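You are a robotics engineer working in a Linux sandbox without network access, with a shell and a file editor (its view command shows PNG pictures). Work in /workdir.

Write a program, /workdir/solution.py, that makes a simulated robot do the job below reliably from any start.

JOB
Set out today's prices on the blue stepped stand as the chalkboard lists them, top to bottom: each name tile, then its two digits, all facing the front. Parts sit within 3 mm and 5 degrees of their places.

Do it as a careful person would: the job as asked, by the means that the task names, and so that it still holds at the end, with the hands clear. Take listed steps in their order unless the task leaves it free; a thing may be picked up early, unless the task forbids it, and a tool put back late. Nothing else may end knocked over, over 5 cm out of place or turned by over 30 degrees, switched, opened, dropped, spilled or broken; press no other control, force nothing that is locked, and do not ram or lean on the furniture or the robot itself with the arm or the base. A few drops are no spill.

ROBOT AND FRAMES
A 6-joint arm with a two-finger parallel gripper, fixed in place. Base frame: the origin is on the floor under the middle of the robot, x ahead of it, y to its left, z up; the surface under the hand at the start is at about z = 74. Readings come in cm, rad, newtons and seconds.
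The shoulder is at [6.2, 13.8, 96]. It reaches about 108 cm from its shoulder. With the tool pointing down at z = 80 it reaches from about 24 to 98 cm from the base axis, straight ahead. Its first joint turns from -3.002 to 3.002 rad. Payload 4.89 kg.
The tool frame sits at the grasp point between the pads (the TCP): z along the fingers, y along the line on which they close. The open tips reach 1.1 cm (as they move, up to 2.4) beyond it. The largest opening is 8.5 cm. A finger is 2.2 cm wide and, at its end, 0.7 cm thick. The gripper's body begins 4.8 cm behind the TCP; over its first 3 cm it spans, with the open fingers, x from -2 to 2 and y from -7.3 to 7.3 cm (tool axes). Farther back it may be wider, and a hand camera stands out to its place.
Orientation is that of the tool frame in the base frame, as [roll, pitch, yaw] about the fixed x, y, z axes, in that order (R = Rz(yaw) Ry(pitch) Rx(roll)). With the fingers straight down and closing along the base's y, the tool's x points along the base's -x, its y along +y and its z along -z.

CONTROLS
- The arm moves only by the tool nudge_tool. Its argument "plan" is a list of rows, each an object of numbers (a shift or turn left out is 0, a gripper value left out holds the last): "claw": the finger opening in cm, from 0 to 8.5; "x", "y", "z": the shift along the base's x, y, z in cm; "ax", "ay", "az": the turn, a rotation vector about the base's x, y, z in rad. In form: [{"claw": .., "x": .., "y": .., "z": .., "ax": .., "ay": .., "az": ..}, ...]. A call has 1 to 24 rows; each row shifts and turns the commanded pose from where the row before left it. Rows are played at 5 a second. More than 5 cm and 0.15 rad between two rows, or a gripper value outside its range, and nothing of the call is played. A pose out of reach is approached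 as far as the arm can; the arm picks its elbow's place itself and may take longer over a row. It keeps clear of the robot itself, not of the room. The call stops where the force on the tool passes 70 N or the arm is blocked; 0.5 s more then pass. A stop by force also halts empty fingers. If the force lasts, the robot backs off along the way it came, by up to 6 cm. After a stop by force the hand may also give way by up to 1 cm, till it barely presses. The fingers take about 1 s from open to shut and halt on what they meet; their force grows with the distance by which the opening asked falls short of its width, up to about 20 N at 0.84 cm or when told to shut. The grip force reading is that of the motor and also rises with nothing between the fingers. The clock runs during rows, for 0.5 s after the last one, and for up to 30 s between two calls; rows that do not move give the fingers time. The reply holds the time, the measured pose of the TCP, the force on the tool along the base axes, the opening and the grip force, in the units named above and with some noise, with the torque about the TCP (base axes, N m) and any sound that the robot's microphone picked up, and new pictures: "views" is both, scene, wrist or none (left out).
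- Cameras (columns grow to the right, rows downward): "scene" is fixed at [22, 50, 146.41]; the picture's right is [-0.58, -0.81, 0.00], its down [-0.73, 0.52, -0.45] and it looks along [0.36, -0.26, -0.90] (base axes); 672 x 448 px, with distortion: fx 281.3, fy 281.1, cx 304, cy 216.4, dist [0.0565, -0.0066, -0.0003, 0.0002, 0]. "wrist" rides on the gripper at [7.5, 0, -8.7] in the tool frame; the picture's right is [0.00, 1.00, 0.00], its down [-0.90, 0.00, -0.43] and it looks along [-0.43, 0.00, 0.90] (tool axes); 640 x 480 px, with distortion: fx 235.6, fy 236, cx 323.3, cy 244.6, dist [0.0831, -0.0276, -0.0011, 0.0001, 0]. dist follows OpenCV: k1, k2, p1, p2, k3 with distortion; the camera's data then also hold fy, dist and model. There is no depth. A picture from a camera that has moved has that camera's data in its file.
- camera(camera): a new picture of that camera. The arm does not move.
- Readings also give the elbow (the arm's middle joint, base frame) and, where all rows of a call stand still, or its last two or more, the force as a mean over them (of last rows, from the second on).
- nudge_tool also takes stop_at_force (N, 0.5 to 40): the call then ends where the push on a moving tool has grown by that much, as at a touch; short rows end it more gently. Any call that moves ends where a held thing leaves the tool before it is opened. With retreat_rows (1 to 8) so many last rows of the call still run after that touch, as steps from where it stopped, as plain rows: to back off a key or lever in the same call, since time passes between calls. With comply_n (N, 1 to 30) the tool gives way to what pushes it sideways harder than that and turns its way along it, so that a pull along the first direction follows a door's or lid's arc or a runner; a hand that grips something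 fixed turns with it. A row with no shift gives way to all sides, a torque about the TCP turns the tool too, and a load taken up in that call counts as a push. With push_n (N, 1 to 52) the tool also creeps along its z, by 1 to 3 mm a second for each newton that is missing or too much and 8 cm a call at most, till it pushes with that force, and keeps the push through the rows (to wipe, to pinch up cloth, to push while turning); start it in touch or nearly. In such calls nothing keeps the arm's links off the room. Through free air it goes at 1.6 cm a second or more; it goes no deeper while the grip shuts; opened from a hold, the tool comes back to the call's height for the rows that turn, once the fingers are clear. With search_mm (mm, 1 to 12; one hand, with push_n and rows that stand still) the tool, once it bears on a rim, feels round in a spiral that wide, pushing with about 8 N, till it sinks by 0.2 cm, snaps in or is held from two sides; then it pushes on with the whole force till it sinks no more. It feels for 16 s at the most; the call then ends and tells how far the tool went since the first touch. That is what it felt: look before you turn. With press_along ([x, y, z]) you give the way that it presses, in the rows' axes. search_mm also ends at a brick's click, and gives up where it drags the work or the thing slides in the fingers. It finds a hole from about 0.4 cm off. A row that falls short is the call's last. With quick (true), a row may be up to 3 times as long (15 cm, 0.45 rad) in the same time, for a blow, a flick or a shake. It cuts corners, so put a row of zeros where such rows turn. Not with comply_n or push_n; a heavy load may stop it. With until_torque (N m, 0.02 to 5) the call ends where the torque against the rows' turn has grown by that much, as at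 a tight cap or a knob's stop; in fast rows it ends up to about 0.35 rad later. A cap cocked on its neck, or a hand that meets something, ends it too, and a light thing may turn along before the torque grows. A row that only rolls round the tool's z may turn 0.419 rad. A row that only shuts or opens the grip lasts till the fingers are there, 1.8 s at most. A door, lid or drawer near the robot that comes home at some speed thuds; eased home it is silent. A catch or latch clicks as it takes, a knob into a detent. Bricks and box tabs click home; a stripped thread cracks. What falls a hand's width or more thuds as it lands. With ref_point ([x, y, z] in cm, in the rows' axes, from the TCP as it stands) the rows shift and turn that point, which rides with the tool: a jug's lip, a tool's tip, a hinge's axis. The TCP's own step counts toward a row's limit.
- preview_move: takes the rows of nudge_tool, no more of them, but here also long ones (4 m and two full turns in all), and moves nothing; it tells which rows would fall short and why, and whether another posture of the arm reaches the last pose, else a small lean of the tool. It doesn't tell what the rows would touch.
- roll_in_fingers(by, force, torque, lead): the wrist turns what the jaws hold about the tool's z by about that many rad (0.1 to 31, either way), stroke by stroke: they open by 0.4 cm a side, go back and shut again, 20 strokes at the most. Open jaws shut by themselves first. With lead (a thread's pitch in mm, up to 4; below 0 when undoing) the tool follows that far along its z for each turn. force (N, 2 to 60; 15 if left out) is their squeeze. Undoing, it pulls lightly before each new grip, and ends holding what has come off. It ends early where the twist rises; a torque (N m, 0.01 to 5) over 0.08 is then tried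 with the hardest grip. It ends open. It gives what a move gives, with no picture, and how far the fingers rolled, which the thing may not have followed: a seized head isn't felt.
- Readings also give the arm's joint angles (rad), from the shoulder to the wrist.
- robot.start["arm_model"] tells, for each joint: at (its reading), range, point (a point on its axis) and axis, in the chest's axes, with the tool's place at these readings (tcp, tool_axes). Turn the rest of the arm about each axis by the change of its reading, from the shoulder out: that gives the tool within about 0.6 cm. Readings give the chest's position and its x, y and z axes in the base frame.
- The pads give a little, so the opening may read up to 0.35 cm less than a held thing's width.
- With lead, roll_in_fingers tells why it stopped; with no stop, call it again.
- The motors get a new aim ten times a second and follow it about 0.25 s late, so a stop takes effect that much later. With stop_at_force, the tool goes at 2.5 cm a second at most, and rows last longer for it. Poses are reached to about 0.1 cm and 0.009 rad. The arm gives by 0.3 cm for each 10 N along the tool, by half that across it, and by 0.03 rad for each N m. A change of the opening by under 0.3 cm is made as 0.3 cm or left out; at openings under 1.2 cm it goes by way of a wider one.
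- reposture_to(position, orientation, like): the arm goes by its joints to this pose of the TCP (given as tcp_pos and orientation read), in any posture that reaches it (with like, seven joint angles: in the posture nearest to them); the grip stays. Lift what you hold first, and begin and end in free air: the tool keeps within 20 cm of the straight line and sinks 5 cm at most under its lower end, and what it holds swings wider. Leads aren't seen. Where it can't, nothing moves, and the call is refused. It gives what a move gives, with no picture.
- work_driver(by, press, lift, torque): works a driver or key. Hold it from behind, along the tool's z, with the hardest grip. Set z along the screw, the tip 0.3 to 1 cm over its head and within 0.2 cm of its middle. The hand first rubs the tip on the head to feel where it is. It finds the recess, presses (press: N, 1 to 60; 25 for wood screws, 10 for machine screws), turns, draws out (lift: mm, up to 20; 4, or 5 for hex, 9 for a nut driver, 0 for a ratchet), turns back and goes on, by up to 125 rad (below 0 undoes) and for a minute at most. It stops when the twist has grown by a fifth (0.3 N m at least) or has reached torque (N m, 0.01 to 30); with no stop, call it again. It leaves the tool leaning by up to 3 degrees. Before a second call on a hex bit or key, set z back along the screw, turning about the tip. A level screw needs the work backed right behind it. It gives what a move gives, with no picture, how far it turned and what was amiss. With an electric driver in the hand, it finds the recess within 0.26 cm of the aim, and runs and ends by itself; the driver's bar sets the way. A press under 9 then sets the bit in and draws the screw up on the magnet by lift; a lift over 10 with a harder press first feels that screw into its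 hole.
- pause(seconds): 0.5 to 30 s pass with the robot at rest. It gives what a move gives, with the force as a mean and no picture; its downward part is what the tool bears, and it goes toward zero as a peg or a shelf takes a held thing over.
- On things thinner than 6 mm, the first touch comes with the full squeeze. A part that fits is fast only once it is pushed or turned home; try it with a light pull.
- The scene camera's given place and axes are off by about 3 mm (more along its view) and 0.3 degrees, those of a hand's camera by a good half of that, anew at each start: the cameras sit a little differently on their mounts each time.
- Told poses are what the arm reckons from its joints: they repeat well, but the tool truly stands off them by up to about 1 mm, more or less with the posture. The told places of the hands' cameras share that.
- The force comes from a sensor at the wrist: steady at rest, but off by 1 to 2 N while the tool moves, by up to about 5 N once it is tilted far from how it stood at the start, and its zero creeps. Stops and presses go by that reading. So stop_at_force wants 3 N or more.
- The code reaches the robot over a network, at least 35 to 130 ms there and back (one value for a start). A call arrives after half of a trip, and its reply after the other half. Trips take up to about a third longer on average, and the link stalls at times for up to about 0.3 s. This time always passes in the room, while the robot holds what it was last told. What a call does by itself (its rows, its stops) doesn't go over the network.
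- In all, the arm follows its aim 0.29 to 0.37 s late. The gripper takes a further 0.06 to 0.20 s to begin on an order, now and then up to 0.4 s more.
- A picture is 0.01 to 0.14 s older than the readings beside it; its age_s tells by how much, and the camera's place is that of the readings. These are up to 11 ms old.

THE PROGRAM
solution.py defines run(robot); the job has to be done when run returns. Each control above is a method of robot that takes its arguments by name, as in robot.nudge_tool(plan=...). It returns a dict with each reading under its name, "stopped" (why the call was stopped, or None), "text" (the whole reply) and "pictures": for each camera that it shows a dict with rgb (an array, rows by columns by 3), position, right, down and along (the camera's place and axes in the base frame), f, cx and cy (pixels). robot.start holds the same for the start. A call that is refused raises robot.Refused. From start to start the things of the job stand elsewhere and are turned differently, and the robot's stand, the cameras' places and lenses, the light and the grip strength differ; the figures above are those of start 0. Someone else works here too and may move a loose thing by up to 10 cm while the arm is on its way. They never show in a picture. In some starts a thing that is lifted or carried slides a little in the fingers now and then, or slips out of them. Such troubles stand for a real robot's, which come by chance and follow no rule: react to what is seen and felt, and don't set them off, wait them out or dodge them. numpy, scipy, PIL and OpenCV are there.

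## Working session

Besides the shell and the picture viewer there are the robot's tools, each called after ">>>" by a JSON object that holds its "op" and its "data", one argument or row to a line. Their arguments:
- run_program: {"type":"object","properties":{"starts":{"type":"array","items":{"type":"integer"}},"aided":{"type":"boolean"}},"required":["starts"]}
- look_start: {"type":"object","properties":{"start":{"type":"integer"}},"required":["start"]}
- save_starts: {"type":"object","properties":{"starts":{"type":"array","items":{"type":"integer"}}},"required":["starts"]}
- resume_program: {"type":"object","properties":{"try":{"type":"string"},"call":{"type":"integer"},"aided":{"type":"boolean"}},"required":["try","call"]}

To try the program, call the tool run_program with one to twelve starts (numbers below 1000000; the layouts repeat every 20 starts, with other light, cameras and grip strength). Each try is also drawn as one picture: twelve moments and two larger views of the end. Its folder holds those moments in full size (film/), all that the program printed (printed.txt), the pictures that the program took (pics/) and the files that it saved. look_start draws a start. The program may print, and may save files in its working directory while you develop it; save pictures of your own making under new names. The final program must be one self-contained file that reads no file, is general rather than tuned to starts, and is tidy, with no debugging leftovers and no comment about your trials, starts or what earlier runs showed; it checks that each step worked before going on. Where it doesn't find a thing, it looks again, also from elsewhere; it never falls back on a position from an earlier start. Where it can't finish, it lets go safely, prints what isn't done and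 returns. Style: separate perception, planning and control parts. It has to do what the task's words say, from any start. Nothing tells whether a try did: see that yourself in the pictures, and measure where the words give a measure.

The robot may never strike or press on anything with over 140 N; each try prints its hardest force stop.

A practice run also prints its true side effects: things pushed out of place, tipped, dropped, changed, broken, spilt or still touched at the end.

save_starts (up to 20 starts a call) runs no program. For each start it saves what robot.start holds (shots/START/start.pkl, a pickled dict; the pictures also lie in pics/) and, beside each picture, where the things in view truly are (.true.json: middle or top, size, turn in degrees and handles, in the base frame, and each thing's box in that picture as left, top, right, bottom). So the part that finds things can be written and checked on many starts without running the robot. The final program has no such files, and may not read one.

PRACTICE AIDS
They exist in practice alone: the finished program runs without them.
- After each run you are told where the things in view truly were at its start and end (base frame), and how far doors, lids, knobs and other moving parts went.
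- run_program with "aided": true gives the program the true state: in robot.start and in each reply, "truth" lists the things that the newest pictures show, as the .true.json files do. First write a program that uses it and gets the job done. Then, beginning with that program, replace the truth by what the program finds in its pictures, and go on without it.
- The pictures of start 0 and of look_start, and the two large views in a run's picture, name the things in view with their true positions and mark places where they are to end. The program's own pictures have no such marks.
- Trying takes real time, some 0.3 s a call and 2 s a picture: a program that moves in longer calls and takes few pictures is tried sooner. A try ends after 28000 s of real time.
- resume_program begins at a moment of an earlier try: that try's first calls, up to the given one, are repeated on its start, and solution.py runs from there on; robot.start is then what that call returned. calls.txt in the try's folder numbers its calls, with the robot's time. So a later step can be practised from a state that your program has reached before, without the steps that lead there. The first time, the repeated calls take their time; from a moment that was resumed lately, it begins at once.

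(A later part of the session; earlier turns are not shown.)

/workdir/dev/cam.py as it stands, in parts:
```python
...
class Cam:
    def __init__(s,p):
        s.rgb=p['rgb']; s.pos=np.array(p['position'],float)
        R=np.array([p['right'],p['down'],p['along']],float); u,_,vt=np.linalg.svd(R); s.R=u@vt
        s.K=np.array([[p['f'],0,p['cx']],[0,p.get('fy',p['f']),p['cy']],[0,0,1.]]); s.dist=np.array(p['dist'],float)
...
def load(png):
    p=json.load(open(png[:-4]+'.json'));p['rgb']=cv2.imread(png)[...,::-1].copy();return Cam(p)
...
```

View /workdir/dev/m.png

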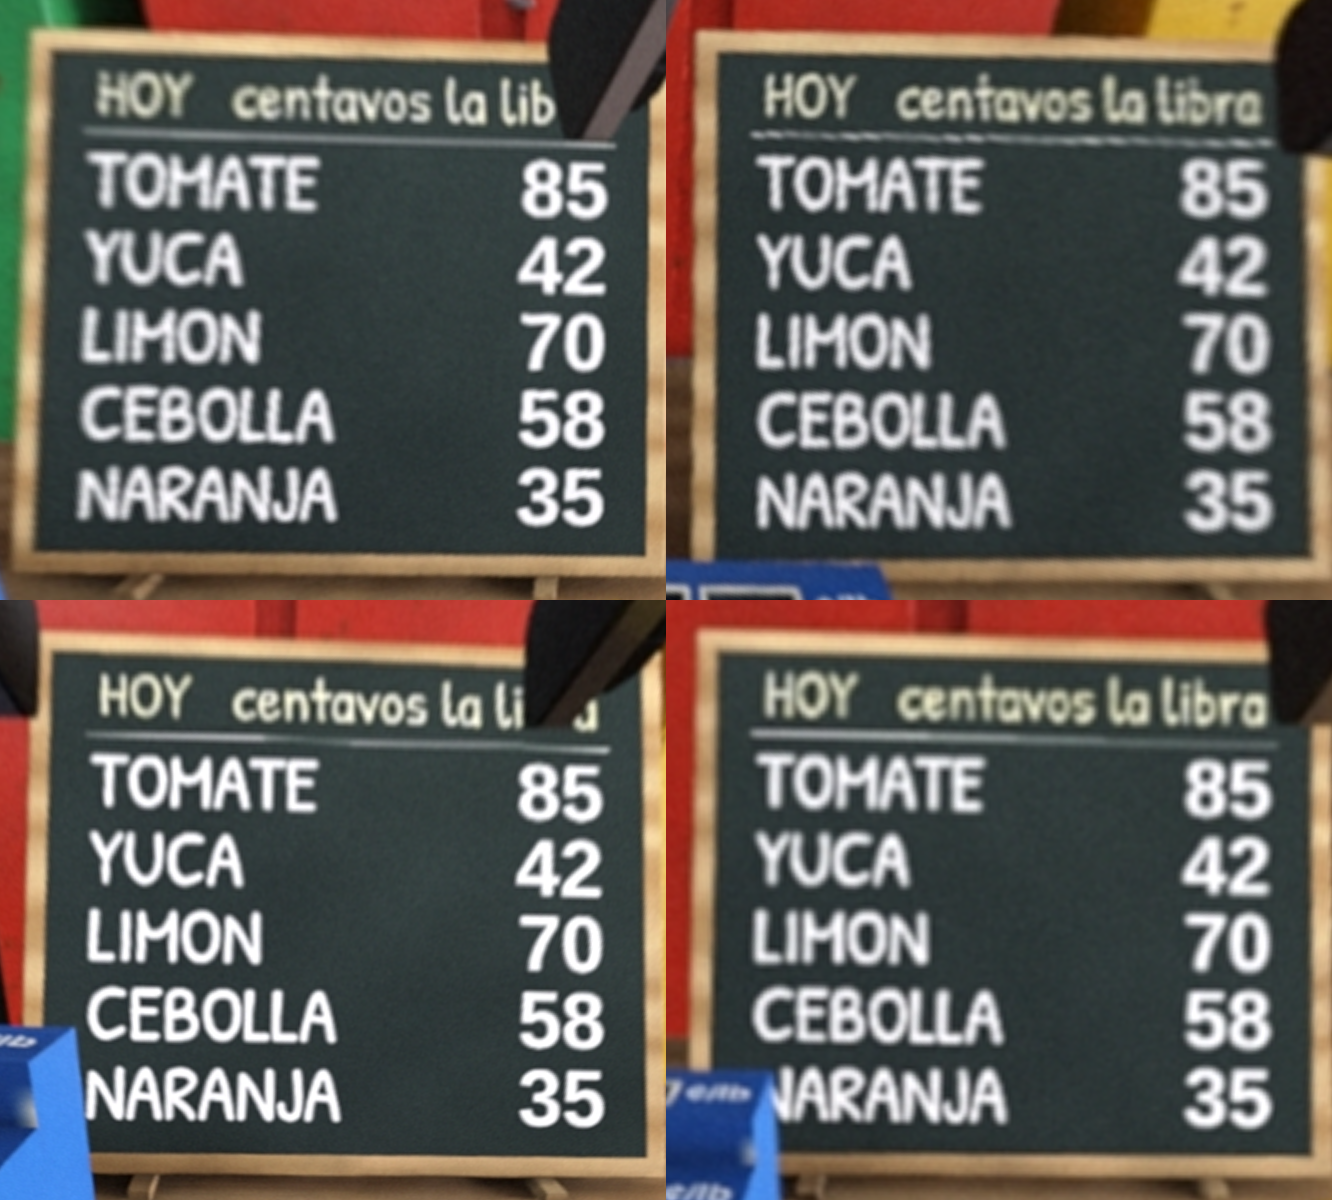

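```bash
cd /workdir; mkdir -p src; cat > src/10_base.py <<'EOF'
"""Set out the chalkboard's prices on the stepped stand.

Lengths are in cm, angles in rad. A pose is a 4x4 matrix. In the frame of a tile, of the stand
and of the board, x runs to the reader's right, y to the back and z up.
"""
from dataclasses import dataclass, field

import cv2
import numpy as np
from scipy.ndimage import gaussian_filter1d, map_coordinates, maximum_filter
from scipy.optimize import least_squares, linear_sum_assignment
from scipy.spatial.transform import Rotation

# =============================================================================================
# What the things and the hand look like
# =============================================================================================

TABLE_Z = 74.0

TILE_LENGTH = {"name": 10.0, "digit": 3.6}
TILE_THICK, TILE_HIGH = 1.4, 5.6
RACK_SIZE = np.array([25.0, 18.0, 1.6])
RACK_FLOOR, RACK_PITCH = 0.6, 7.0

# The stand's origin is the middle of the rim of its lowest name slot.
STEPS, STEP_DEEP, STEP_RISE = 5, 4.4, 2.2
STAND_LEFT, STAND_RIGHT = -6.3, 18.7
SLOTS = (("name", 0.0), ("digit", 8.2), ("digit", 12.8))
RIM_OVER_TABLE, RIM_MARGIN, SLOT_DEEP = 3.28, 0.163, 1.68

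# The board's origin is the middle of its slate.
SLATE_WIDE, SLATE_HIGH, BOARD_FRAME = 36.0, 30.0, 1.2
BOARD_LEAN, SLATE_OVER_TABLE = np.radians(22.0), 15.7

CAMERA_IN_TOOL = np.array([7.5, 0.0, -8.7])
CAMERA_PITCH = np.radians(25.5)
FULL_OPEN = 8.5


def tip_reach(opening):
    """How far the finger tips stand beyond the TCP."""
    return 2.4 - 1.3 * (opening / FULL_OPEN) ** 2.3


def hand_parts(opening):
    """Corners of the convex pieces of the fingers and the palm, in the tool frame."""
    pad, tip = opening / 2, tip_reach(opening)
    parts = [box_corners((-2.0, -4.0, -9.0), (2.0, 4.0, -4.7))]
    for side in (-1, 1):
        finger = box_corners((-1.1, pad, tip - 3.8), (1.1, pad + 1.3, tip))
        joint = box_corners((-1.9, pad, tip - 6.4), (1.9, pad + 1.3, tip - 4.0))
        outer = box_corners((-1.3, pad, tip - 5.9), (1.3, pad + 3.2, tip - 4.6))
        root = box_corners((-1.9, 0.7, -9.0), (1.9, 2.0, -8.0))
        knuckle = box_corners((-0.9, 5.0, -9.5), (0.9, 6.9, -7.5))
        parts += [np.vstack(group) * (1, side, 1) for group in
                  ((finger,), (joint, outer), (joint, root), (outer, knuckle))]
    return parts


# =============================================================================================
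# Geometry
# =============================================================================================

def make_pose(position=(0, 0, 0), rotation=np.eye(3)):
    pose = np.eye(4)
    pose[:3, :3], pose[:3, 3] = rotation, position
    return pose


def turn(axis, angle):
    return Rotation.from_euler(axis, angle).as_matrix()


def upright(x, y, z, yaw):
    return make_pose((x, y, z), turn("z", yaw))


def shifted(pose, offset):
    """The pose moved along its own axes."""
    return pose @ make_pose(offset)


def raised(pose, height):
    return make_pose((0, 0, height)) @ pose


def perturbed(pose, change):
    """The pose moved by change[:3] and turned by the vector change[3:], in its own axes."""
    return pose @ make_pose(change[:3], Rotation.from_rotvec(change[3:]).as_matrix())


def carry(pose, points):
    return np.asarray(points, float) @ pose[:3, :3].T + pose[:3, 3]


def yaw_of(pose):
    return np.arctan2(pose[1, 0], pose[0, 0])


def wrap(angle):
    return (angle + np.pi) % (2 * np.pi) - np.pi


def unit(vectors):
    return vectors / np.maximum(np.linalg.norm(vectors, axis=-1, keepdims=True), 1e-9)


def apart(a, b):
    return np.linalg.norm(a[:3, 3] - b[:3, 3])


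def grid(xs, ys, zs):
    return np.stack(np.meshgrid(xs, ys, zs, indexing="ij"), -1).reshape(-1, 3).astype(float)


def box_corners(low, high):
    return grid(*zip(low, high))


def tile_size(kind):
    return np.array([TILE_LENGTH[kind], TILE_THICK, TILE_HIGH])


def slot_rim(step, column):
    """Middle of a slot's rim in the stand's frame; step 0 is the lowest."""
    return np.array([SLOTS[column][1], step * STEP_DEEP, step * STEP_RISE])


def seated_pose(stand, step, column):
    return shifted(stand, slot_rim(step, column) + (0, 0, TILE_HIGH / 2 - SLOT_DEEP))


def slate_pose(board):
    """The slate's own frame: its face is the plane y = 0."""
    return board @ make_pose(rotation=turn("x", -BOARD_LEAN))


def tool_pose(reply):
    return make_pose(reply["tcp_pos"], Rotation.from_euler("xyz", reply["orientation"]).as_matrix())

EOF
cat > src/20_views.py <<'EOF'

# =============================================================================================
# Perception: pictures, pose search and edge fitting
# =============================================================================================

class View:
    """A picture and its camera. `mount` corrects the told place of a hand camera."""

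    def __init__(self, picture, tool=None, opening=None, mount=None):
        self.image = np.asarray(picture["rgb"], np.float32)
        axes = np.array([picture["right"], picture["down"], picture["along"]], float).T
        self.told = make_pose(picture["position"], Rotation.from_matrix(axes).as_matrix())
        self.focal = np.array([picture["f"], picture.get("fy", picture["f"])], float)
        self.centre = np.array([picture["cx"], picture["cy"]], float)
        self.dist = np.array(picture.get("dist", np.zeros(5)), float)
        self.tool = tool
        self.set_mount(np.zeros(6) if mount is None else mount)
        self.free = np.ones(self.image.shape[:2], np.float32)
        if tool is not None:
            for part in hand_parts(opening):
                self.hide(carry(tool, part), margin=2)

    def set_mount(self, mount):
        self.pose = perturbed(self.told, mount)
        self.eye = self.pose[:3, 3]

    def project(self, points):
        local = (np.asarray(points, float) - self.eye) @ self.pose[:3, :3]
        ideal = local[..., :2] / np.maximum(local[..., 2:], 1e-3)
        x, y = ideal[..., 0], ideal[..., 1]
        k1, k2, p1, p2, k3 = self.dist
        r2 = np.minimum(x * x + y * y, 3.0)
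        gain = 1 + r2 * (k1 + r2 * (k2 + r2 * k3))
        x, y = np.clip(x, -9, 9), np.clip(y, -9, 9)
        bent = np.stack([x * gain + 2 * p1 * x * y + p2 * (r2 + 2 * x * x),
                         y * gain + 2 * p2 * x * y + p1 * (r2 + 2 * y * y)], -1)
        return bent * self.focal + self.centre

    def rays(self, pixels):
        matrix = np.array([[self.focal[0], 0, self.centre[0]],
                           [0, self.focal[1], self.centre[1]], [0, 0, 1]])
        ideal = cv2.undistortPoints(np.asarray(pixels, float).reshape(-1, 1, 2), matrix, self.dist)
        return np.c_[ideal[:, 0], np.ones(len(ideal))] @ self.pose[:3, :3].T

    def on_level(self, pixels, z):
        rays = self.rays(pixels)
        return self.eye + rays * (z - self.eye[2]) / np.minimum(rays[:, 2:], -1e-3)

    def outline(self, points):
        return cv2.convexHull(np.round(self.project(points)).astype(np.int32))

    def hide(self, corners, margin=1):
        """Mark what lies behind this convex body as unseen."""
        hull = self.outline(corners)
        cv2.fillConvexPoly(self.free, hull, 0)
        cv2.polylines(self.free, [hull], True, 0, 2 * margin + 1)

    def sample(self, points, layer=None):
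        return sample_pixels(self.image if layer is None else layer, self.project(points))

    def sees(self, points):
        return self.sample(points, self.free) > 0.99


def sample_pixels(layer, pixels, blend=cv2.INTER_LINEAR):
    shape = pixels.shape[:-1]
    if not pixels.size:
        return np.zeros(shape + layer.shape[2:], np.float32)
    flat = pixels.reshape(-1, shape[-1], 2).astype(np.float32)
    return cv2.remap(layer, flat, None, blend).reshape(shape + layer.shape[2:])


def plane_points(pose, xs, zs, y=0.0):
    """Points of an upright plane of a thing, laid out as a picture read from the front."""
    x, z = np.meshgrid(xs, zs)
    return carry(pose, np.stack([x, np.full_like(x, y), z], -1))


def level_points(xs, ys, z):
    x, y = np.meshgrid(xs, ys)
    return np.stack([x, y, np.full_like(x, z)], -1)


def ramp(values, low, high):
    return np.clip((values - low) / (high - low), 0, 1).astype(np.float32)


def search_pose(views, layers, template, z, middle, reach, yaws, cell):
    """Best upright pose at height z for a template, a list of (points, weights).

    Each view's layer is laid on the levels of the template's points, so that trying all places
    at one yaw is a sum of shifted maps. Returns the score and the pose.
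    """
    points = np.vstack([group for group, _ in template])
    weights = np.concatenate([np.full(len(group), weight / len(group))
                              for group, weight in template])
    border = int(np.linalg.norm(points[:, :2], axis=1).max() / cell) + 2
    count = 2 * int(reach / cell) + 1
    offsets = (np.arange(count + 2 * border) - border - count // 2) * cell
    levels, level_of = np.unique(np.round(points[:, 2], 1), return_inverse=True)
    maps = []
    for level in levels:
        plane = level_points(middle[0] + offsets, middle[1] + offsets, z + level)
        total = sum(view.sample(plane, layer * view.free) for view, layer in zip(views, layers))
        seen = sum(view.sample(plane, view.free) for view in views)
        maps.append(total / np.maximum(seen, 1.0))
    best = (-np.inf, None)
    for yaw in yaws:
        cells = np.round(points @ turn("z", yaw).T / cell).astype(int)[:, :2] + border
        score = np.zeros((count, count), np.float32)
        for (i, j), level, weight in zip(cells, level_of, weights):
            score += np.float32(weight) * maps[level][j:j + count, i:i + count]
        row, column = np.unravel_index(score.argmax(), score.shape)
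        if score[row, column] > best[0]:
            best = (float(score[row, column]), upright(middle[0] + offsets[border + column],
                                                       middle[1] + offsets[border + row], z, yaw))
    return best


def rectangle_marks(centre, first, second, half_sizes, spacing, keep=0.85):
    """Points on a rectangle's sides, with the sides' directions and outward normals."""
    marks = []
    for along, across, (half, off) in ((first, second, half_sizes),
                                       (second, first, half_sizes[::-1])):
        steps = np.linspace(-keep, keep, max(3, int(2 * half / spacing))) * half
        for side in (-1, 1):
            marks += [(centre + t * along + side * off * across, along, side * across)
                      for t in steps]
    return np.array(marks)


PROFILE_STEP = 0.25


def edge_profiles(view, marks, span):
    """The picture across each mark, from inside to outside, `span` pixels either way."""
    pixels = view.project(marks[:, 0])
    along = unit(view.project(marks[:, 0] + 0.05 * marks[:, 1]) - pixels)
    normals = np.c_[-along[:, 1], along[:, 0]]
    outward = view.project(marks[:, 0] + 0.05 * marks[:, 2]) - pixels
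    normals *= np.where((normals * outward).sum(1) < 0, -1, 1)[:, None]
    offsets = np.arange(-span, span + 0.01, PROFILE_STEP)
    lines = pixels[:, None] + offsets[None, :, None] * normals[:, None]
    profiles = sum(sample_pixels(view.image, lines + shift * along[:, None], cv2.INTER_CUBIC)
                   for shift in (-1, 0, 1)) / 3
    return profiles, sample_pixels(view.free, lines) > 0.99, offsets, pixels, normals


def find_edges(view, marks, span, respond, least):
    """For each mark, the place near it where `respond` peaks. Returns found, pixels, normals."""
    profiles, seen, offsets, pixels, normals = edge_profiles(view, marks, span + 2.5)
    response = respond(profiles)
    clear = maximum_filter(~seen, size=(1, int(3 / PROFILE_STEP))) == 0
    peaks = (response >= np.roll(response, 1, 1)) & (response > np.roll(response, -1, 1))
    usable = peaks & clear & (np.abs(offsets) <= span) & (response > least)
    ranked = np.where(usable, np.sqrt(np.abs(response)) * np.exp(-0.5 * (offsets / span) ** 2), 0)
    rows, at = np.arange(len(marks)), ranked.argmax(1).clip(1, len(offsets) - 2)
    before, peak, after = (response[rows, at + k] for k in (-1, 0, 1))
    fine = 0.5 * (before - after) / np.minimum(before - 2 * peak + after, -1e-9)
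    found = (ranked.max(1) > 0) & clear[:, len(offsets) // 2]
    return found, pixels + (offsets[at] + fine.clip(-1, 1) * PROFILE_STEP)[:, None] * normals, normals


def slope(profiles, order=1):
    return gaussian_filter1d(profiles, 0.7 / PROFILE_STEP, axis=1, order=order,
                             mode="nearest") / PROFILE_STEP ** order


def carry_marks(pose, marks):
    return np.stack([carry(pose, marks[:, 0]), marks[:, 1] @ pose[:3, :3].T,
                     marks[:, 2] @ pose[:3, :3].T], 1)


@dataclass
class Fit:
    pose: np.ndarray
    matched: list           # for each view, which of its marks lie on an edge
    mount: np.ndarray = None

    @property
    def count(self):
        return int(sum(hits.sum() for hits in self.matched))


def fit_pose(views, pose, marks_for, respond, least, spans, slack, mount=None):
    """Move a pose till its marks lie on the pictures' edges.

    marks_for(view, pose) gives the marks in the thing's frame. `slack` says how far the pose
    may move along and about each of its axes. With `mount`, the hand camera's mounting is
    fitted too.
    """
    slack = np.array(slack, float)
    if mount is not None:
        slack = np.r_[slack, [0.2] * 3, [0.004] * 3]
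    loose = np.flatnonzero(slack)
    change = np.r_[np.zeros(6), [] if mount is None else mount]

    def placed(values):
        change[loose] = values * slack[loose]
        if mount is not None:
            for view in views:
                view.set_mount(change[6:])
        return perturbed(pose, change[:6])

    def misses(now, sightings):
        return [((view.project(carry(now, marks[:, 0])) - pixels) * normals).sum(1)
                for view, (marks, _, pixels, normals) in zip(views, sightings)]

    def residuals(values, sightings):
        errors = misses(placed(values), sightings)
        return np.concatenate([error[found] for error, (_, found, _, _) in zip(errors, sightings)]
                              + [0.3 * values])

    values = change[loose] / slack[loose]
    for span in spans:
        now = placed(values)
        sightings = []
        for view in views:
            marks = marks_for(view, now)
            sightings.append((marks, *find_edges(view, carry_marks(now, marks), span,
                                                 respond, least)))
        values = least_squares(residuals, values, args=(sightings,), loss="cauchy",
                               f_scale=0.2 * span, max_nfev=25).x
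    now = placed(values)
    matched = [found & (np.abs(error) < 0.8)
               for error, (_, found, _, _) in zip(misses(now, sightings), sightings)]
    return Fit(now, matched, None if mount is None else change[6:].copy())


X_AXIS, Y_AXIS, Z_AXIS = np.eye(3)
ALL_ROUND = np.radians(np.arange(-180, 180, 5))
WORK_MIDDLE, WORK_REACH = (65.0, 5.0), 70.0


# =============================================================================================
# Perception: the stand
# =============================================================================================

def blueness(image):
    red, green, blue = np.moveaxis(image + 8, -1, 0)
    return ramp(blue / red, 1.5, 2.0) * ramp(blue / green, 1.2, 1.45) * ramp(blue, 40, 65)


def rim_marks(slots):
    return np.vstack([rectangle_marks(slot_rim(step, column), X_AXIS, Y_AXIS,
                                      tile_size(SLOTS[column][0])[:2] / 2 + RIM_MARGIN, 0.8, 0.7)
                      for step, column in slots])


ALL_SLOTS = [(step, column) for step in range(STEPS) for column in range(len(SLOTS))]


def find_stand(views):
    """A rough pose of the stand from its blue treads and dark slots, or None."""
    tread, slots, beside = [], [], []
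    for step in range(STEPS):
        y, z = step * STEP_DEEP, step * STEP_RISE
        tread += [grid(np.linspace(STAND_LEFT + 1, STAND_RIGHT - 1, 7), [y - 1.6, y + 1.6], [z])]
        slots += [grid([-4, -2, 0, 2, 4, 7.4, 9, 12, 13.6], [y], [z])]
        beside += [grid([STAND_LEFT - 1.5, STAND_RIGHT + 1.5], [y], [z])]
    template = [(np.vstack(tread), 1.0), (np.vstack(slots), -0.7), (np.vstack(beside), -0.3)]
    layers = [blueness(view.image) for view in views]
    z = TABLE_Z + RIM_OVER_TABLE
    _, pose = search_pose(views, layers, template, z, WORK_MIDDLE, WORK_REACH, ALL_ROUND, 0.8)
    score, pose = search_pose(views, layers, template, z, pose[:2, 3], 3.0,
                              yaw_of(pose) + np.radians(np.arange(-8, 8.1, 1)), 0.2)
    return pose if score > 0.45 else None


def rim_response(profiles):
    return -slope(profiles.min(2), order=2)


def fit_stand(views, pose, spans, slack, mount=None, slots=ALL_SLOTS):
    marks = rim_marks(slots)
    return fit_pose(views, pose, lambda view, now: marks, rim_response, 6.0, spans, slack, mount)


# =============================================================================================
# Perception: the board
# =============================================================================================

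def slateness(image):
    red, green, blue = np.moveaxis(cv2.GaussianBlur(image, (0, 0), 0.8) + 4, -1, 0)
    return (ramp(green / red, 1.0, 1.1) * ramp(green / red, 1.9, 1.6)
            * ramp(blue / green, 0.7, 0.8) * ramp(blue / green, 1.25, 1.12)
            * ramp(green, 20, 32) * ramp(green, 150, 120))


def woodness(image):
    red, green, blue = np.moveaxis(image + 4, -1, 0)
    return ramp(red / blue, 1.15, 1.35) * ramp(red / green, 1.8, 1.5) * ramp(red, 60, 100)


def find_board(views):
    """A rough pose of the board from its dark slate in a wooden frame, or None."""
    lean = slate_pose(np.eye(4))
    wide, high = SLATE_WIDE / 2, SLATE_HIGH / 2
    heights = np.linspace(1 - high, high - 1, 6)
    slate = np.vstack([grid([1 - wide, 3, 6, wide - 1], [0], heights),
                       grid([-12, -8, -4, 0, 10, 14], [0], heights[[0, -1]])])
    frame = np.vstack([grid([-wide - 0.8, wide + 0.8], [0], heights),
                       grid(np.linspace(-wide, wide, 6), [0], [-high - 0.8, high + 0.8])])
    template = [(carry(lean, slate), 1.0), (carry(lean, frame), -0.6)]
    layers = [slateness(view.image) - 0.5 * woodness(view.image) for view in views]
    z = TABLE_Z + SLATE_OVER_TABLE
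    facing_robot = np.radians(np.arange(-180, 21, 5))
    _, pose = search_pose(views, layers, template, z, (85.0, 0.0), WORK_REACH, facing_robot, 0.8)
    score, pose = search_pose(views, layers, template, z, pose[:2, 3], 4.0,
                              yaw_of(pose) + np.radians(np.arange(-8, 8.1, 1)), 0.25)
    return (score, pose)


def fit_board(views, pose):
    marks = carry_marks(slate_pose(np.eye(4)), rectangle_marks(
        np.zeros(3), X_AXIS, Z_AXIS, (SLATE_WIDE / 2, SLATE_HIGH / 2), 1.0, 0.95))
    return fit_pose(views, pose, lambda view, now: marks,
                    lambda profiles: slope(profiles[..., 0] - 0.6 * profiles[..., 2]), 5.0,
                    (12, 8, 4, 2), (3, 3, 0.5, 0.02, 0.01, 0.15))

EOF
cat > dev/lib.py <<'EOF'
import glob,pickle,json,time,sys,os
_src=''.join(open(f).read() for f in sorted(glob.glob('/workdir/src/*.py')))
open('/workdir/dev/built.py','w').write(_src)
sys.path.insert(0,'/workdir/dev')
from built import *
import built
def views_of(r,mount=None):
    V={}
    for k,p in r['pictures'].items():
        V[k]=View(p,tool_pose(r),r['width'],mount) if k=='wrist' else View(p)
    return V
def start(i): return pickle.load(open(f'/workdir/shots/{i}/start.pkl','rb'))
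def save(f,im):
    im=np.clip(im,0,255).astype(np.uint8); cv2.imwrite(f,im[...,::-1] if im.ndim==3 else im)
def mont(ims,cols):
    h=max(i.shape[0] for i in ims);w=max(i.shape[1] for i in ims)
    ims=[np.dstack([i]*3) if i.ndim==2 else i for i in ims]
    ims=[np.pad(i,((0,h-i.shape[0]+2),(0,w-i.shape[1]+2),(0,0))) for i in ims]
    while len(ims)%cols: ims.append(np.zeros_like(ims[0]))
    return np.vstack([np.hstack(ims[i:i+cols]) for i in range(0,len(ims),cols)])
def dots(im,px,col,r=1):
    for p in px.reshape(-1,2): cv2.circle(im,(int(round(p[0])),int(round(p[1]))),r,col,-1)
def ps(p): return None if p is None else f'({p[0,3]:.2f},{p[1,3]:.2f},{p[2,3]:.2f},{np.degrees(yaw_of(p)):.1f})'
np.set_printoptions(precision=3,suppress=True,linewidth=170)
EOF
cat > dev/t1.py <<'EOF'
from lib import *
L=pickle.load(open('runs/005_start13/log.pkl','rb'))
W=[views_of(r,np.array([-.15,-.2,0.05,.001,-.001,.003])*0)['wrist'] for r in L[5:]]
s,b=find_board(W);print(s,ps(b));f=fit_board(W,b);print(ps(f.pose),f.count,Rotation.from_matrix(f.pose[:3,:3]).as_euler('xyz',degrees=True))
for w,h in ((36,30),(36.4,30),(35.6,30),(36,29.6),(36,30.4)):
    built.SLATE_WIDE,built.SLATE_HIGH=w,h; g=fit_board(W,b);print(w,h,ps(g.pose),g.count,Rotation.from_matrix(g.pose[:3,:3]).as_euler('xyz',degrees=True))
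built.SLATE_WIDE,built.SLATE_HIGH=36,30
ims=[]
for i in range(20):
    V=views_of(start(i));t=time.time()
    st=find_stand(list(V.values()));t1=time.time()-t;s,b=find_board(list(V.values()))
    print(i,ps(st),round(s,2),ps(b),round(t1,1),round(time.time()-t,1))
L2=pickle.load(open('runs/004_start13/log.pkl','rb'))
for r in (L2[0],L2[2],L[-1]):
    v=views_of(r)['wrist'];im=v.image.copy();im[...,1]+=60*(1-v.free);ims.append(im)
save('dev/m.png',mont(ims,3))
EOF
python3 dev/t1.py
```

```text
1.2102077007293701 (89.55,-45.05,89.70,-88.0)
(89.22,-44.86,89.87,-88.8) 511 [ -1.988  -0.124 -88.822]
36 30 (89.22,-44.86,89.87,-88.8) 511 [ -1.988  -0.124 -88.822]
36.4 30 (89.42,-45.05,89.77,-88.1) 404 [ -1.853   0.242 -88.071]
35.6 30 (89.07,-44.69,89.95,-89.3) 412 [ -2.118  -0.484 -89.349]
36 29.6 (89.00,-44.84,89.87,-88.6) 395 [ -1.741   0.109 -88.556]
36 30.4 (89.47,-44.85,89.97,-88.8) 412 [ -2.976  -0.138 -88.798]
0 (44.80,39.60,77.28,-44.0) 1.24 (90.35,36.50,89.70,-51.0) 0.3 0.4
1 (55.40,-8.00,77.28,-90.0) 0.54 (87.40,-41.30,89.70,-77.0) 0.2 0.4
2 (48.40,37.20,77.28,-44.0) 0.44 (90.05,37.60,89.70,-41.0) 0.3 0.4
3 (51.80,33.80,77.28,-46.0) 0.59 (104.45,19.75,89.70,-46.0) 0.2 0.4
4 (55.00,36.60,77.28,-45.0) 1.05 (106.60,31.75,89.70,-49.0) 0.3 0.4
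5 (55.20,-15.40,77.28,-90.0) 1.12 (83.40,-45.80,89.70,-89.0) 0.2 0.4
6 (55.00,-6.80,77.28,-90.0) 0.64 (82.85,-36.80,89.70,-88.0) 0.3 0.4
7 (48.60,35.20,77.28,-45.0) 1.24 (94.30,29.60,89.70,-42.0) 0.3 0.4
8 (44.20,40.00,77.28,-44.0) 0.69 (94.60,35.75,89.70,-40.0) 0.3 0.4
9 (44.60,46.40,77.28,-45.0) 0.47 (94.35,38.65,89.70,-40.0) 0.3 0.4
10 (48.20,36.60,77.28,-45.0) 0.88 (99.10,32.80,89.70,-40.0) 0.3 0.5
11 (55.20,36.20,77.28,-45.0) 0.9 (106.60,32.00,89.70,-44.0) 0.3 0.4
12 (49.40,42.80,77.28,-44.0) 0.21 (62.60,43.20,89.70,19.0) 0.3 0.4
13 (55.00,-14.80,77.28,-90.0) 1.24 (90.10,-45.30,89.70,-89.0) 0.3 0.4
14 (58.60,33.20,77.28,-45.0) 1.07 (106.35,26.40,89.70,-45.0) 0.3 0.4
15 (55.00,37.20,77.28,-46.0) 0.72 (97.50,38.70,89.70,-46.0) 0.2 0.4
16 (41.00,43.20,77.28,-43.0) 0.51 (86.85,54.10,89.70,-166.0) 0.3 0.4
17 (55.40,36.80,77.28,-45.0) 1.14 (98.85,36.80,89.70,-48.0) 0.2 0.4
18 (54.80,-19.60,77.28,-90.0) 0.54 (88.75,-45.35,89.70,-87.0) 0.3 0.4
19 (48.20,51.00,77.28,-46.0) 0.21 (61.00,54.55,89.70,-2.0) 0.3 0.4
```

View /workdir/dev/m.png

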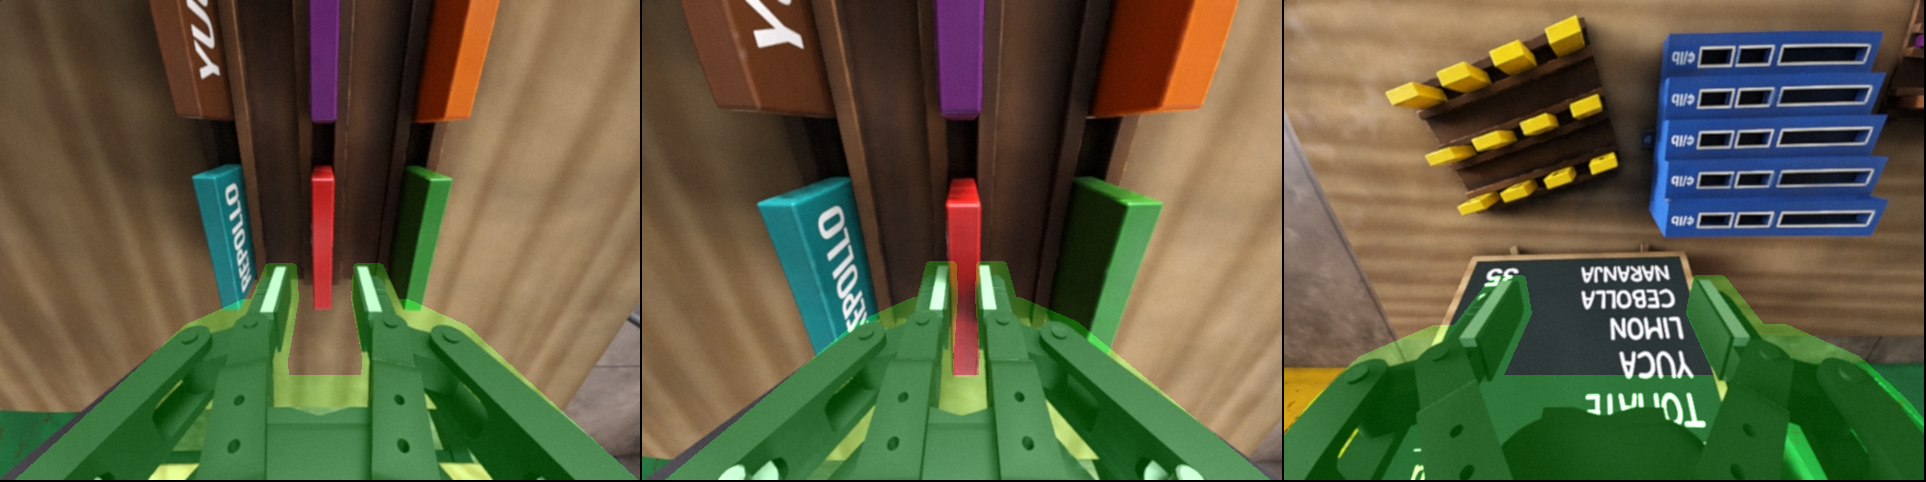

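```bash
cd /workdir; df -h /workdir | tail -1
sed -i 's/BOARD_LEAN, SLATE_OVER_TABLE = .*/BOARD_LEAN, SLATE_OVER_TABLE = np.radians(24.0), 15.85/; s/(2.0, 4.0, -4.7))\]/(2.0, 4.0, -6.4))]/' src/10_base.py
cat > src/60_arm.py <<'EOF'

# =============================================================================================
# Planning: reach and paths
# =============================================================================================

FINGERS_DOWN = np.diag([-1.0, 1.0, -1.0])


def hand_rotation(heading, tilt=0.0, lean=0.0):
    """Fingers down, camera looking toward `heading`; `tilt` raises its gaze, `lean` rolls it."""
    return Rotation.from_euler("ZYX", [heading, -tilt, lean]).as_matrix() @ FINGERS_DOWN


def hand_angles(pose):
    heading, pitch, lean = Rotation.from_matrix(pose[:3, :3] @ FINGERS_DOWN).as_euler("ZYX")
    return np.array([heading, -pitch, lean])


def view_pose(target, heading, elevation, distance, lift=np.radians(17)):
    """Tool pose whose camera sees `target` from this side, `lift` clear of the fingers' side."""
    gaze = turn("z", heading) @ (np.cos(elevation), 0, -np.sin(elevation))
    rotation = hand_rotation(heading, np.pi / 2 - elevation + lift - CAMERA_PITCH)
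    return make_pose(np.asarray(target) - distance * gaze - rotation @ CAMERA_IN_TOOL, rotation)


class Kinematics:
    """The arm's joints, to tell which poses it reaches in its present kind of posture."""

    def __init__(self, start):
        model = start["arm_model"]
        chest = make_pose(start["chest position"], np.array(start["chest axes"]).T)
        ranges = np.array(model["range"])
        live = ranges[:, 1] > ranges[:, 0]
        self.low, self.high = ranges[live].T
        self.rest = np.array(model["at"])[live]
        self.points = carry(chest, np.array(model["point"])[live])
        self.axes = unit(np.array(model["axis"])[live] @ chest[:3, :3].T)
        self.rest_tool = tool_pose(start)
        self.base = self.points[0, :2]

    def bearing(self, position):
        """The first joint's angle, about, with the tool over this place."""
        def angle(place):
            way = place[:2] - self.base
            return np.arctan2(way[1], way[0]) - np.arcsin(13.0 / max(np.linalg.norm(way), 14.0))
        return self.rest[0] + angle(np.asarray(position)) - angle(self.rest_tool[:3, 3])

    def angles(self, pose):
        """hand_angles, with the heading counted so that the last joint stays in its range."""
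        angles = hand_angles(pose)
        bearing = self.bearing(pose[:3, 3])
        angles[0] = bearing + wrap(angles[0] - bearing)
        return angles

    def forward(self, joints):
        moved, points, axes = np.eye(4), [], []
        turns = Rotation.from_rotvec(self.axes * (joints - self.rest)[:, None]).as_matrix()
        for point, axis, rotation in zip(self.points, self.axes, turns):
            points.append(carry(moved, point))
            axes.append(moved[:3, :3] @ axis)
            moved = moved @ make_pose(point - rotation @ point, rotation)
        return moved @ self.rest_tool, np.array(points), np.array(axes)

    def solve(self, pose):
        """Joint angles for a pose, or None."""
        joints = self.rest.copy()
        joints[0] = self.bearing(pose[:3, 3])
        joints[-1] = joints[0] - self.angles(pose)[0]
        for _ in range(40):
            tool, points, axes = self.forward(joints)
            error = np.r_[(pose[:3, 3] - tool[:3, 3]) / 40,
                          Rotation.from_matrix(pose[:3, :3] @ tool[:3, :3].T).as_rotvec()]
            if np.abs(error).max() < 5e-4:
                return joints
            jacobian = np.c_[np.cross(axes, tool[:3, 3] - points) / 40, axes].T
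            step = np.linalg.solve(jacobian.T @ jacobian + 1e-4 * np.eye(6), jacobian.T @ error)
            joints = np.clip(joints + step * min(1.0, 0.4 / np.abs(step).max()),
                             self.low, self.high)
        return None

    def reaches(self, pose):
        joints = self.solve(pose)
        if joints is None:
            return False
        room = np.minimum(joints - self.low, self.high - joints)
        return bool(room.min() > 0.1 and abs(np.sin(joints[4])) > 0.3)

    def between(self, first, last, stride=4.6, swing=0.13):
        """Poses from just after `first` up to `last`, evenly spaced."""
        start, end = self.angles(first), self.angles(last)
        count = int(max(1, np.ceil(apart(first, last) / stride),
                        np.ceil(np.abs(end - start).sum() / swing)))
        return [make_pose(first[:3, 3] + share * (last[:3, 3] - first[:3, 3]),
                          hand_rotation(*(start + share * (end - start))))
                for share in np.arange(1, count + 1) / count]

EOF
cat > src/70_ctl.py <<'EOF'

# =============================================================================================
# Control: the arm
# =============================================================================================

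class Arm:
    """Moves the tool to poses and keeps track of the pose last commanded."""

    def __init__(self, robot):
        self.robot = robot
        self.kinematics = Kinematics(robot.start)
        self.reply = robot.start
        self.aim = tool_pose(robot.start)
        self.mount = np.zeros(6)

    @property
    def pose(self):
        return tool_pose(self.reply)

    @property
    def opening(self):
        return self.reply["width"]

    def play(self, rows, **options):
        self.reply = self.robot.nudge_tool(plan=rows, **options)
        if self.reply["stopped"] or apart(self.aim, self.pose) > 0.6:
            self.aim = self.pose
            return False
        return True

    def follow(self, waypoints, opening=None, stride=4.6, **options):
        """Go through the waypoints. False where the move ended early."""
        poses = [self.aim]
        for waypoint in waypoints:
            poses += self.kinematics.between(poses[-1], waypoint, stride)
        for first in range(0, len(poses) - 1, 24):
            piece = poses[first:first + 25]
            rows = []
            for before, after in zip(piece, piece[1:]):
                spin = Rotation.from_matrix(after[:3, :3] @ before[:3, :3].T).as_rotvec()
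                values = np.r_[after[:3, 3] - before[:3, 3], spin]
                rows.append(dict(zip(("x", "y", "z", "ax", "ay", "az"), values.tolist())))
            if opening is not None:
                rows[0]["claw"] = float(opening)
            self.aim = piece[-1]
            if not self.play(rows, **options):
                return False
        return True

    def set_fingers(self, opening):
        self.play([{"claw": float(opening)}])
        return self.opening

    def look(self):
        """A wrist picture, taken at rest."""
        self.play([{"z": 0.0}], views="wrist")
        return self.wrist_view()

    def wrist_view(self):
        return View(self.reply["pictures"]["wrist"], self.pose, self.opening, self.mount)

EOF
cat > dev/logger.py <<'EOF'

import pickle as _pk
class Spy:
    """development only: records every reply"""
    def __init__(s,robot): s.r=robot; s.start=robot.start; s.Refused=robot.Refused; s.log=[]; s.tag='start'; s.keep(robot.start,{})
    def keep(s,r,kw):
        q={k:v for k,v in r.items() if k!='pictures'}
        q['pictures']={k:{a:b for a,b in p.items() if a!='rgb'} for k,p in r.get('pictures',{}).items()}
        q['tag']=s.tag; q['kw']=kw; s.log.append(q); return r
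    def nudge_tool(s,**kw): return s.keep(s.r.nudge_tool(**kw),kw)
    def camera(s,**kw): return s.keep(s.r.camera(**kw),kw)
    def pause(s,**kw): return s.keep(s.r.pause(**kw),kw)
    def preview_move(s,**kw): return s.r.preview_move(**kw)
    def dump(s): _pk.dump(s.log,open('log.pkl','wb'))
EOF
cat > dev/aided.py <<'EOF'

NAMES=['tomato','eight','five','cassava','four','two','lime','seven','zero','onion','five','eight','orange','three','five']
def run(robot):
    robot=Spy(robot)
    try: job(robot)
    finally: robot.dump()
def job(robot):
    arm=Arm(robot);K=arm.kinematics
    known=[]
    def tpose(t): return upright(*t['centre'],np.radians(t['yaw']))
    def note():
        for t in arm.reply.get('truth',[]):
            same=[k for k in known if k['name']==t['name']]
            k=min(same,key=lambda k:np.linalg.norm(np.subtract(k['centre'],t['centre'])),default=None)
            d=np.inf if k is None else np.linalg.norm(np.subtract(k['centre'],t['centre']))
            if d>.25 and t['centre'][2]<78 or k is None:
                if k is not None and len(same)>={'number five tile':3,'number eight tile':2}.get(t['name'],1):
                    print('MOVED',robot.tag,arm.reply['clock'],k['name'],k['centre'],k['yaw'],'->',t['centre'],t['yaw'],t['tilt']); k.update(t)
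                else: known.append(dict(t))
    def look(tag):
        robot.tag=tag; v=arm.look(); note(); return v
    def go(ps,**kw):
        ok=arm.follow(ps,**kw)
        if not ok and not kw.get('stop_at_force'): print('STOP',robot.tag,arm.reply['clock'],arm.reply['stopped'],arm.reply['tcp_pos'],arm.opening)
        return ok
    note()
    stand=find_stand([View(robot.start['pictures']['scene']),arm.wrist_view()])
    mid=carry(stand,(6.2,8.8,4.4));az=np.arctan2(mid[1],mid[0]);yaw=yaw_of(stand)
    V=[]
    for d in (.45,0,-.45):
        go([make_pose(turn('z',az+d)@(54,0,112),hand_rotation(az+d,.5 if d==0 else .3))]);V.append(look('survey'))
    s,board=find_board(V);f=fit_board(V,board);board=f.pose;print('board',s,f.count,board[:3,3],np.degrees(yaw_of(board)))
    S=[]
    for p in (view_pose(mid,yaw+np.pi/2,1.2,22),view_pose(mid,yaw,1.3,22),view_pose(mid,yaw+np.pi,1.3,22)):
        go([p]);S.append(look('stand'))
    f=fit_stand(S,stand,(9,6,4),(1,1,.5,0,0,.05));f=fit_stand(S,f.pose,(4,2.5,2),(1,1,.5,0,0,.05),np.zeros(6))
    stand=f.pose;arm.mount=f.mount;print('stand',stand[:3,3],np.degrees(yaw_of(stand)),f.mount,f.count)
    go([make_pose(arm.aim[:3,3]*(1,1,0)+(0,0,102),arm.aim[:3,:3])])
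    go([view_pose(board[:3,3],yaw_of(board)+np.pi/2+.25,.55,42)]);look('board')
    for key in ('number','name'):
        T=[k for k in known if key in k['name'] and 'rack' not in k['name']]
        c=np.mean([k['centre'] for k in T],0);y=np.radians(T[0]['yaw'])
        for p in (view_pose(c,y+np.pi/2,.9,30),view_pose(c,y+np.pi/2,1.4,27)):
            if not K.reaches(p): print('no reach',key);continue
            hi=lambda q:raised(q,max(0,100-q[2,3]))
            go([hi(arm.aim),hi(p),p]);look('rack '+key)
    def up(p,z): return raised(p,z-p[2,3])
    def highest(p):
        for z in (100,97,94,91,88.5):
            if K.reaches(up(p,z)): return up(p,z)
        return up(p,88.5)
    def inner(p):
        q=up(p,100)
        while not K.reaches(q) and np.linalg.norm(q[:2,3])>60: q[:2,3]*=.98
        return q
    go([inner(arm.aim)])
    for n,name in enumerate(NAMES):
        step,col=4-n//3,n%3
        def grasp():
            t=min([k for k in known if name in k['name'] and not k.get('used')],key=lambda k:np.hypot(*k['centre'][:2]))
            for side in (1,-1):
                G=make_pose((0,0,3.2),np.diag([side,-side,-1.]))
                if K.reaches(tpose(t)@G): break
            else: print('unreachable',t)
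            return t,side,G,tpose(t)@G
        robot.tag=f'{n} approach'
        t,side,G,g=grasp()
        go([inner(g),highest(g),raised(g,6)],opening=3.4);look(f'{n} hover')
        for k in range(3):
            t,side,G,g2=grasp()
            if apart(g,g2)<.3: break
            g=g2;go([highest(arm.aim),highest(g),raised(g,6)]);look(f'{n} hover')
        robot.tag=f'{n} descend'
        if not go([g2],stride=1.5,stop_at_force=10): print('BLOCKED',n,arm.reply['tcp_pos'],arm.reply['stopped'])
        w=arm.set_fingers(0);t['used']=1
        if not 1.2<w<1.6: print('BAD GRIP',n,w)
        def held(tag):
            look(f'{n} {tag}')
            L=[q for q in arm.reply['truth'] if q['name']==t['name']]
            if not L: print('  ',n,name,tag,'not in truth',arm.opening);return None
            q=min(L,key=lambda q:np.linalg.norm(q['centre']-arm.pose[:3,3]))
            rel=carry(np.linalg.inv(arm.pose),q['centre'])
            if np.linalg.norm(rel-(0,0,3.2))>.2 or q['tilt']>1: print('   SLIP',n,name,tag,rel.round(2),q,arm.opening)
            return rel
        robot.tag=f'{n} lift';go([highest(g2),inner(g2)])
        if n<3: held('lifted')
        seat=seated_pose(stand,step,col)@G
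        robot.tag=f'{n} carry';go([up(seat,100),raised(seat,4.5)]);rel=held('over')
        if arm.opening<1: go([inner(arm.aim)]);robot.tag='lost';arm.play([{'z':0.}],views='both');note();continue
        if rel is not None and abs(rel[0])>.15: seat=shifted(seat,(-rel[0],0,0));go([raised(seat,4.5)])
        robot.tag=f'{n} insert';go([raised(seat,-.3)],stride=.5,stop_at_force=7)
        if abs(arm.pose[2,3]-seat[2,3])>.2: print('   SHORT',n,name,round(arm.pose[2,3]-seat[2,3],2),arm.reply['wrist_force'],arm.reply['stopped']);look(f'{n} short')
        arm.set_fingers(2.2);go([up(arm.aim,100)])
    go([view_pose(mid,yaw+np.pi/2,.8,32)],opening=8.5);look('end')
    for q in arm.reply['truth']:
        if q['centre'][2]>78: print(q['name'],carry(np.linalg.inv(stand),q['centre']).round(1),q['yaw'],q['tilt'],end=' | ')
EOF
cat src/*.py dev/logger.py dev/aided.py > solution.py; python3 -c "import solution"
```

```text
/dev/vda        252G  1.6G   80G   2% /
```

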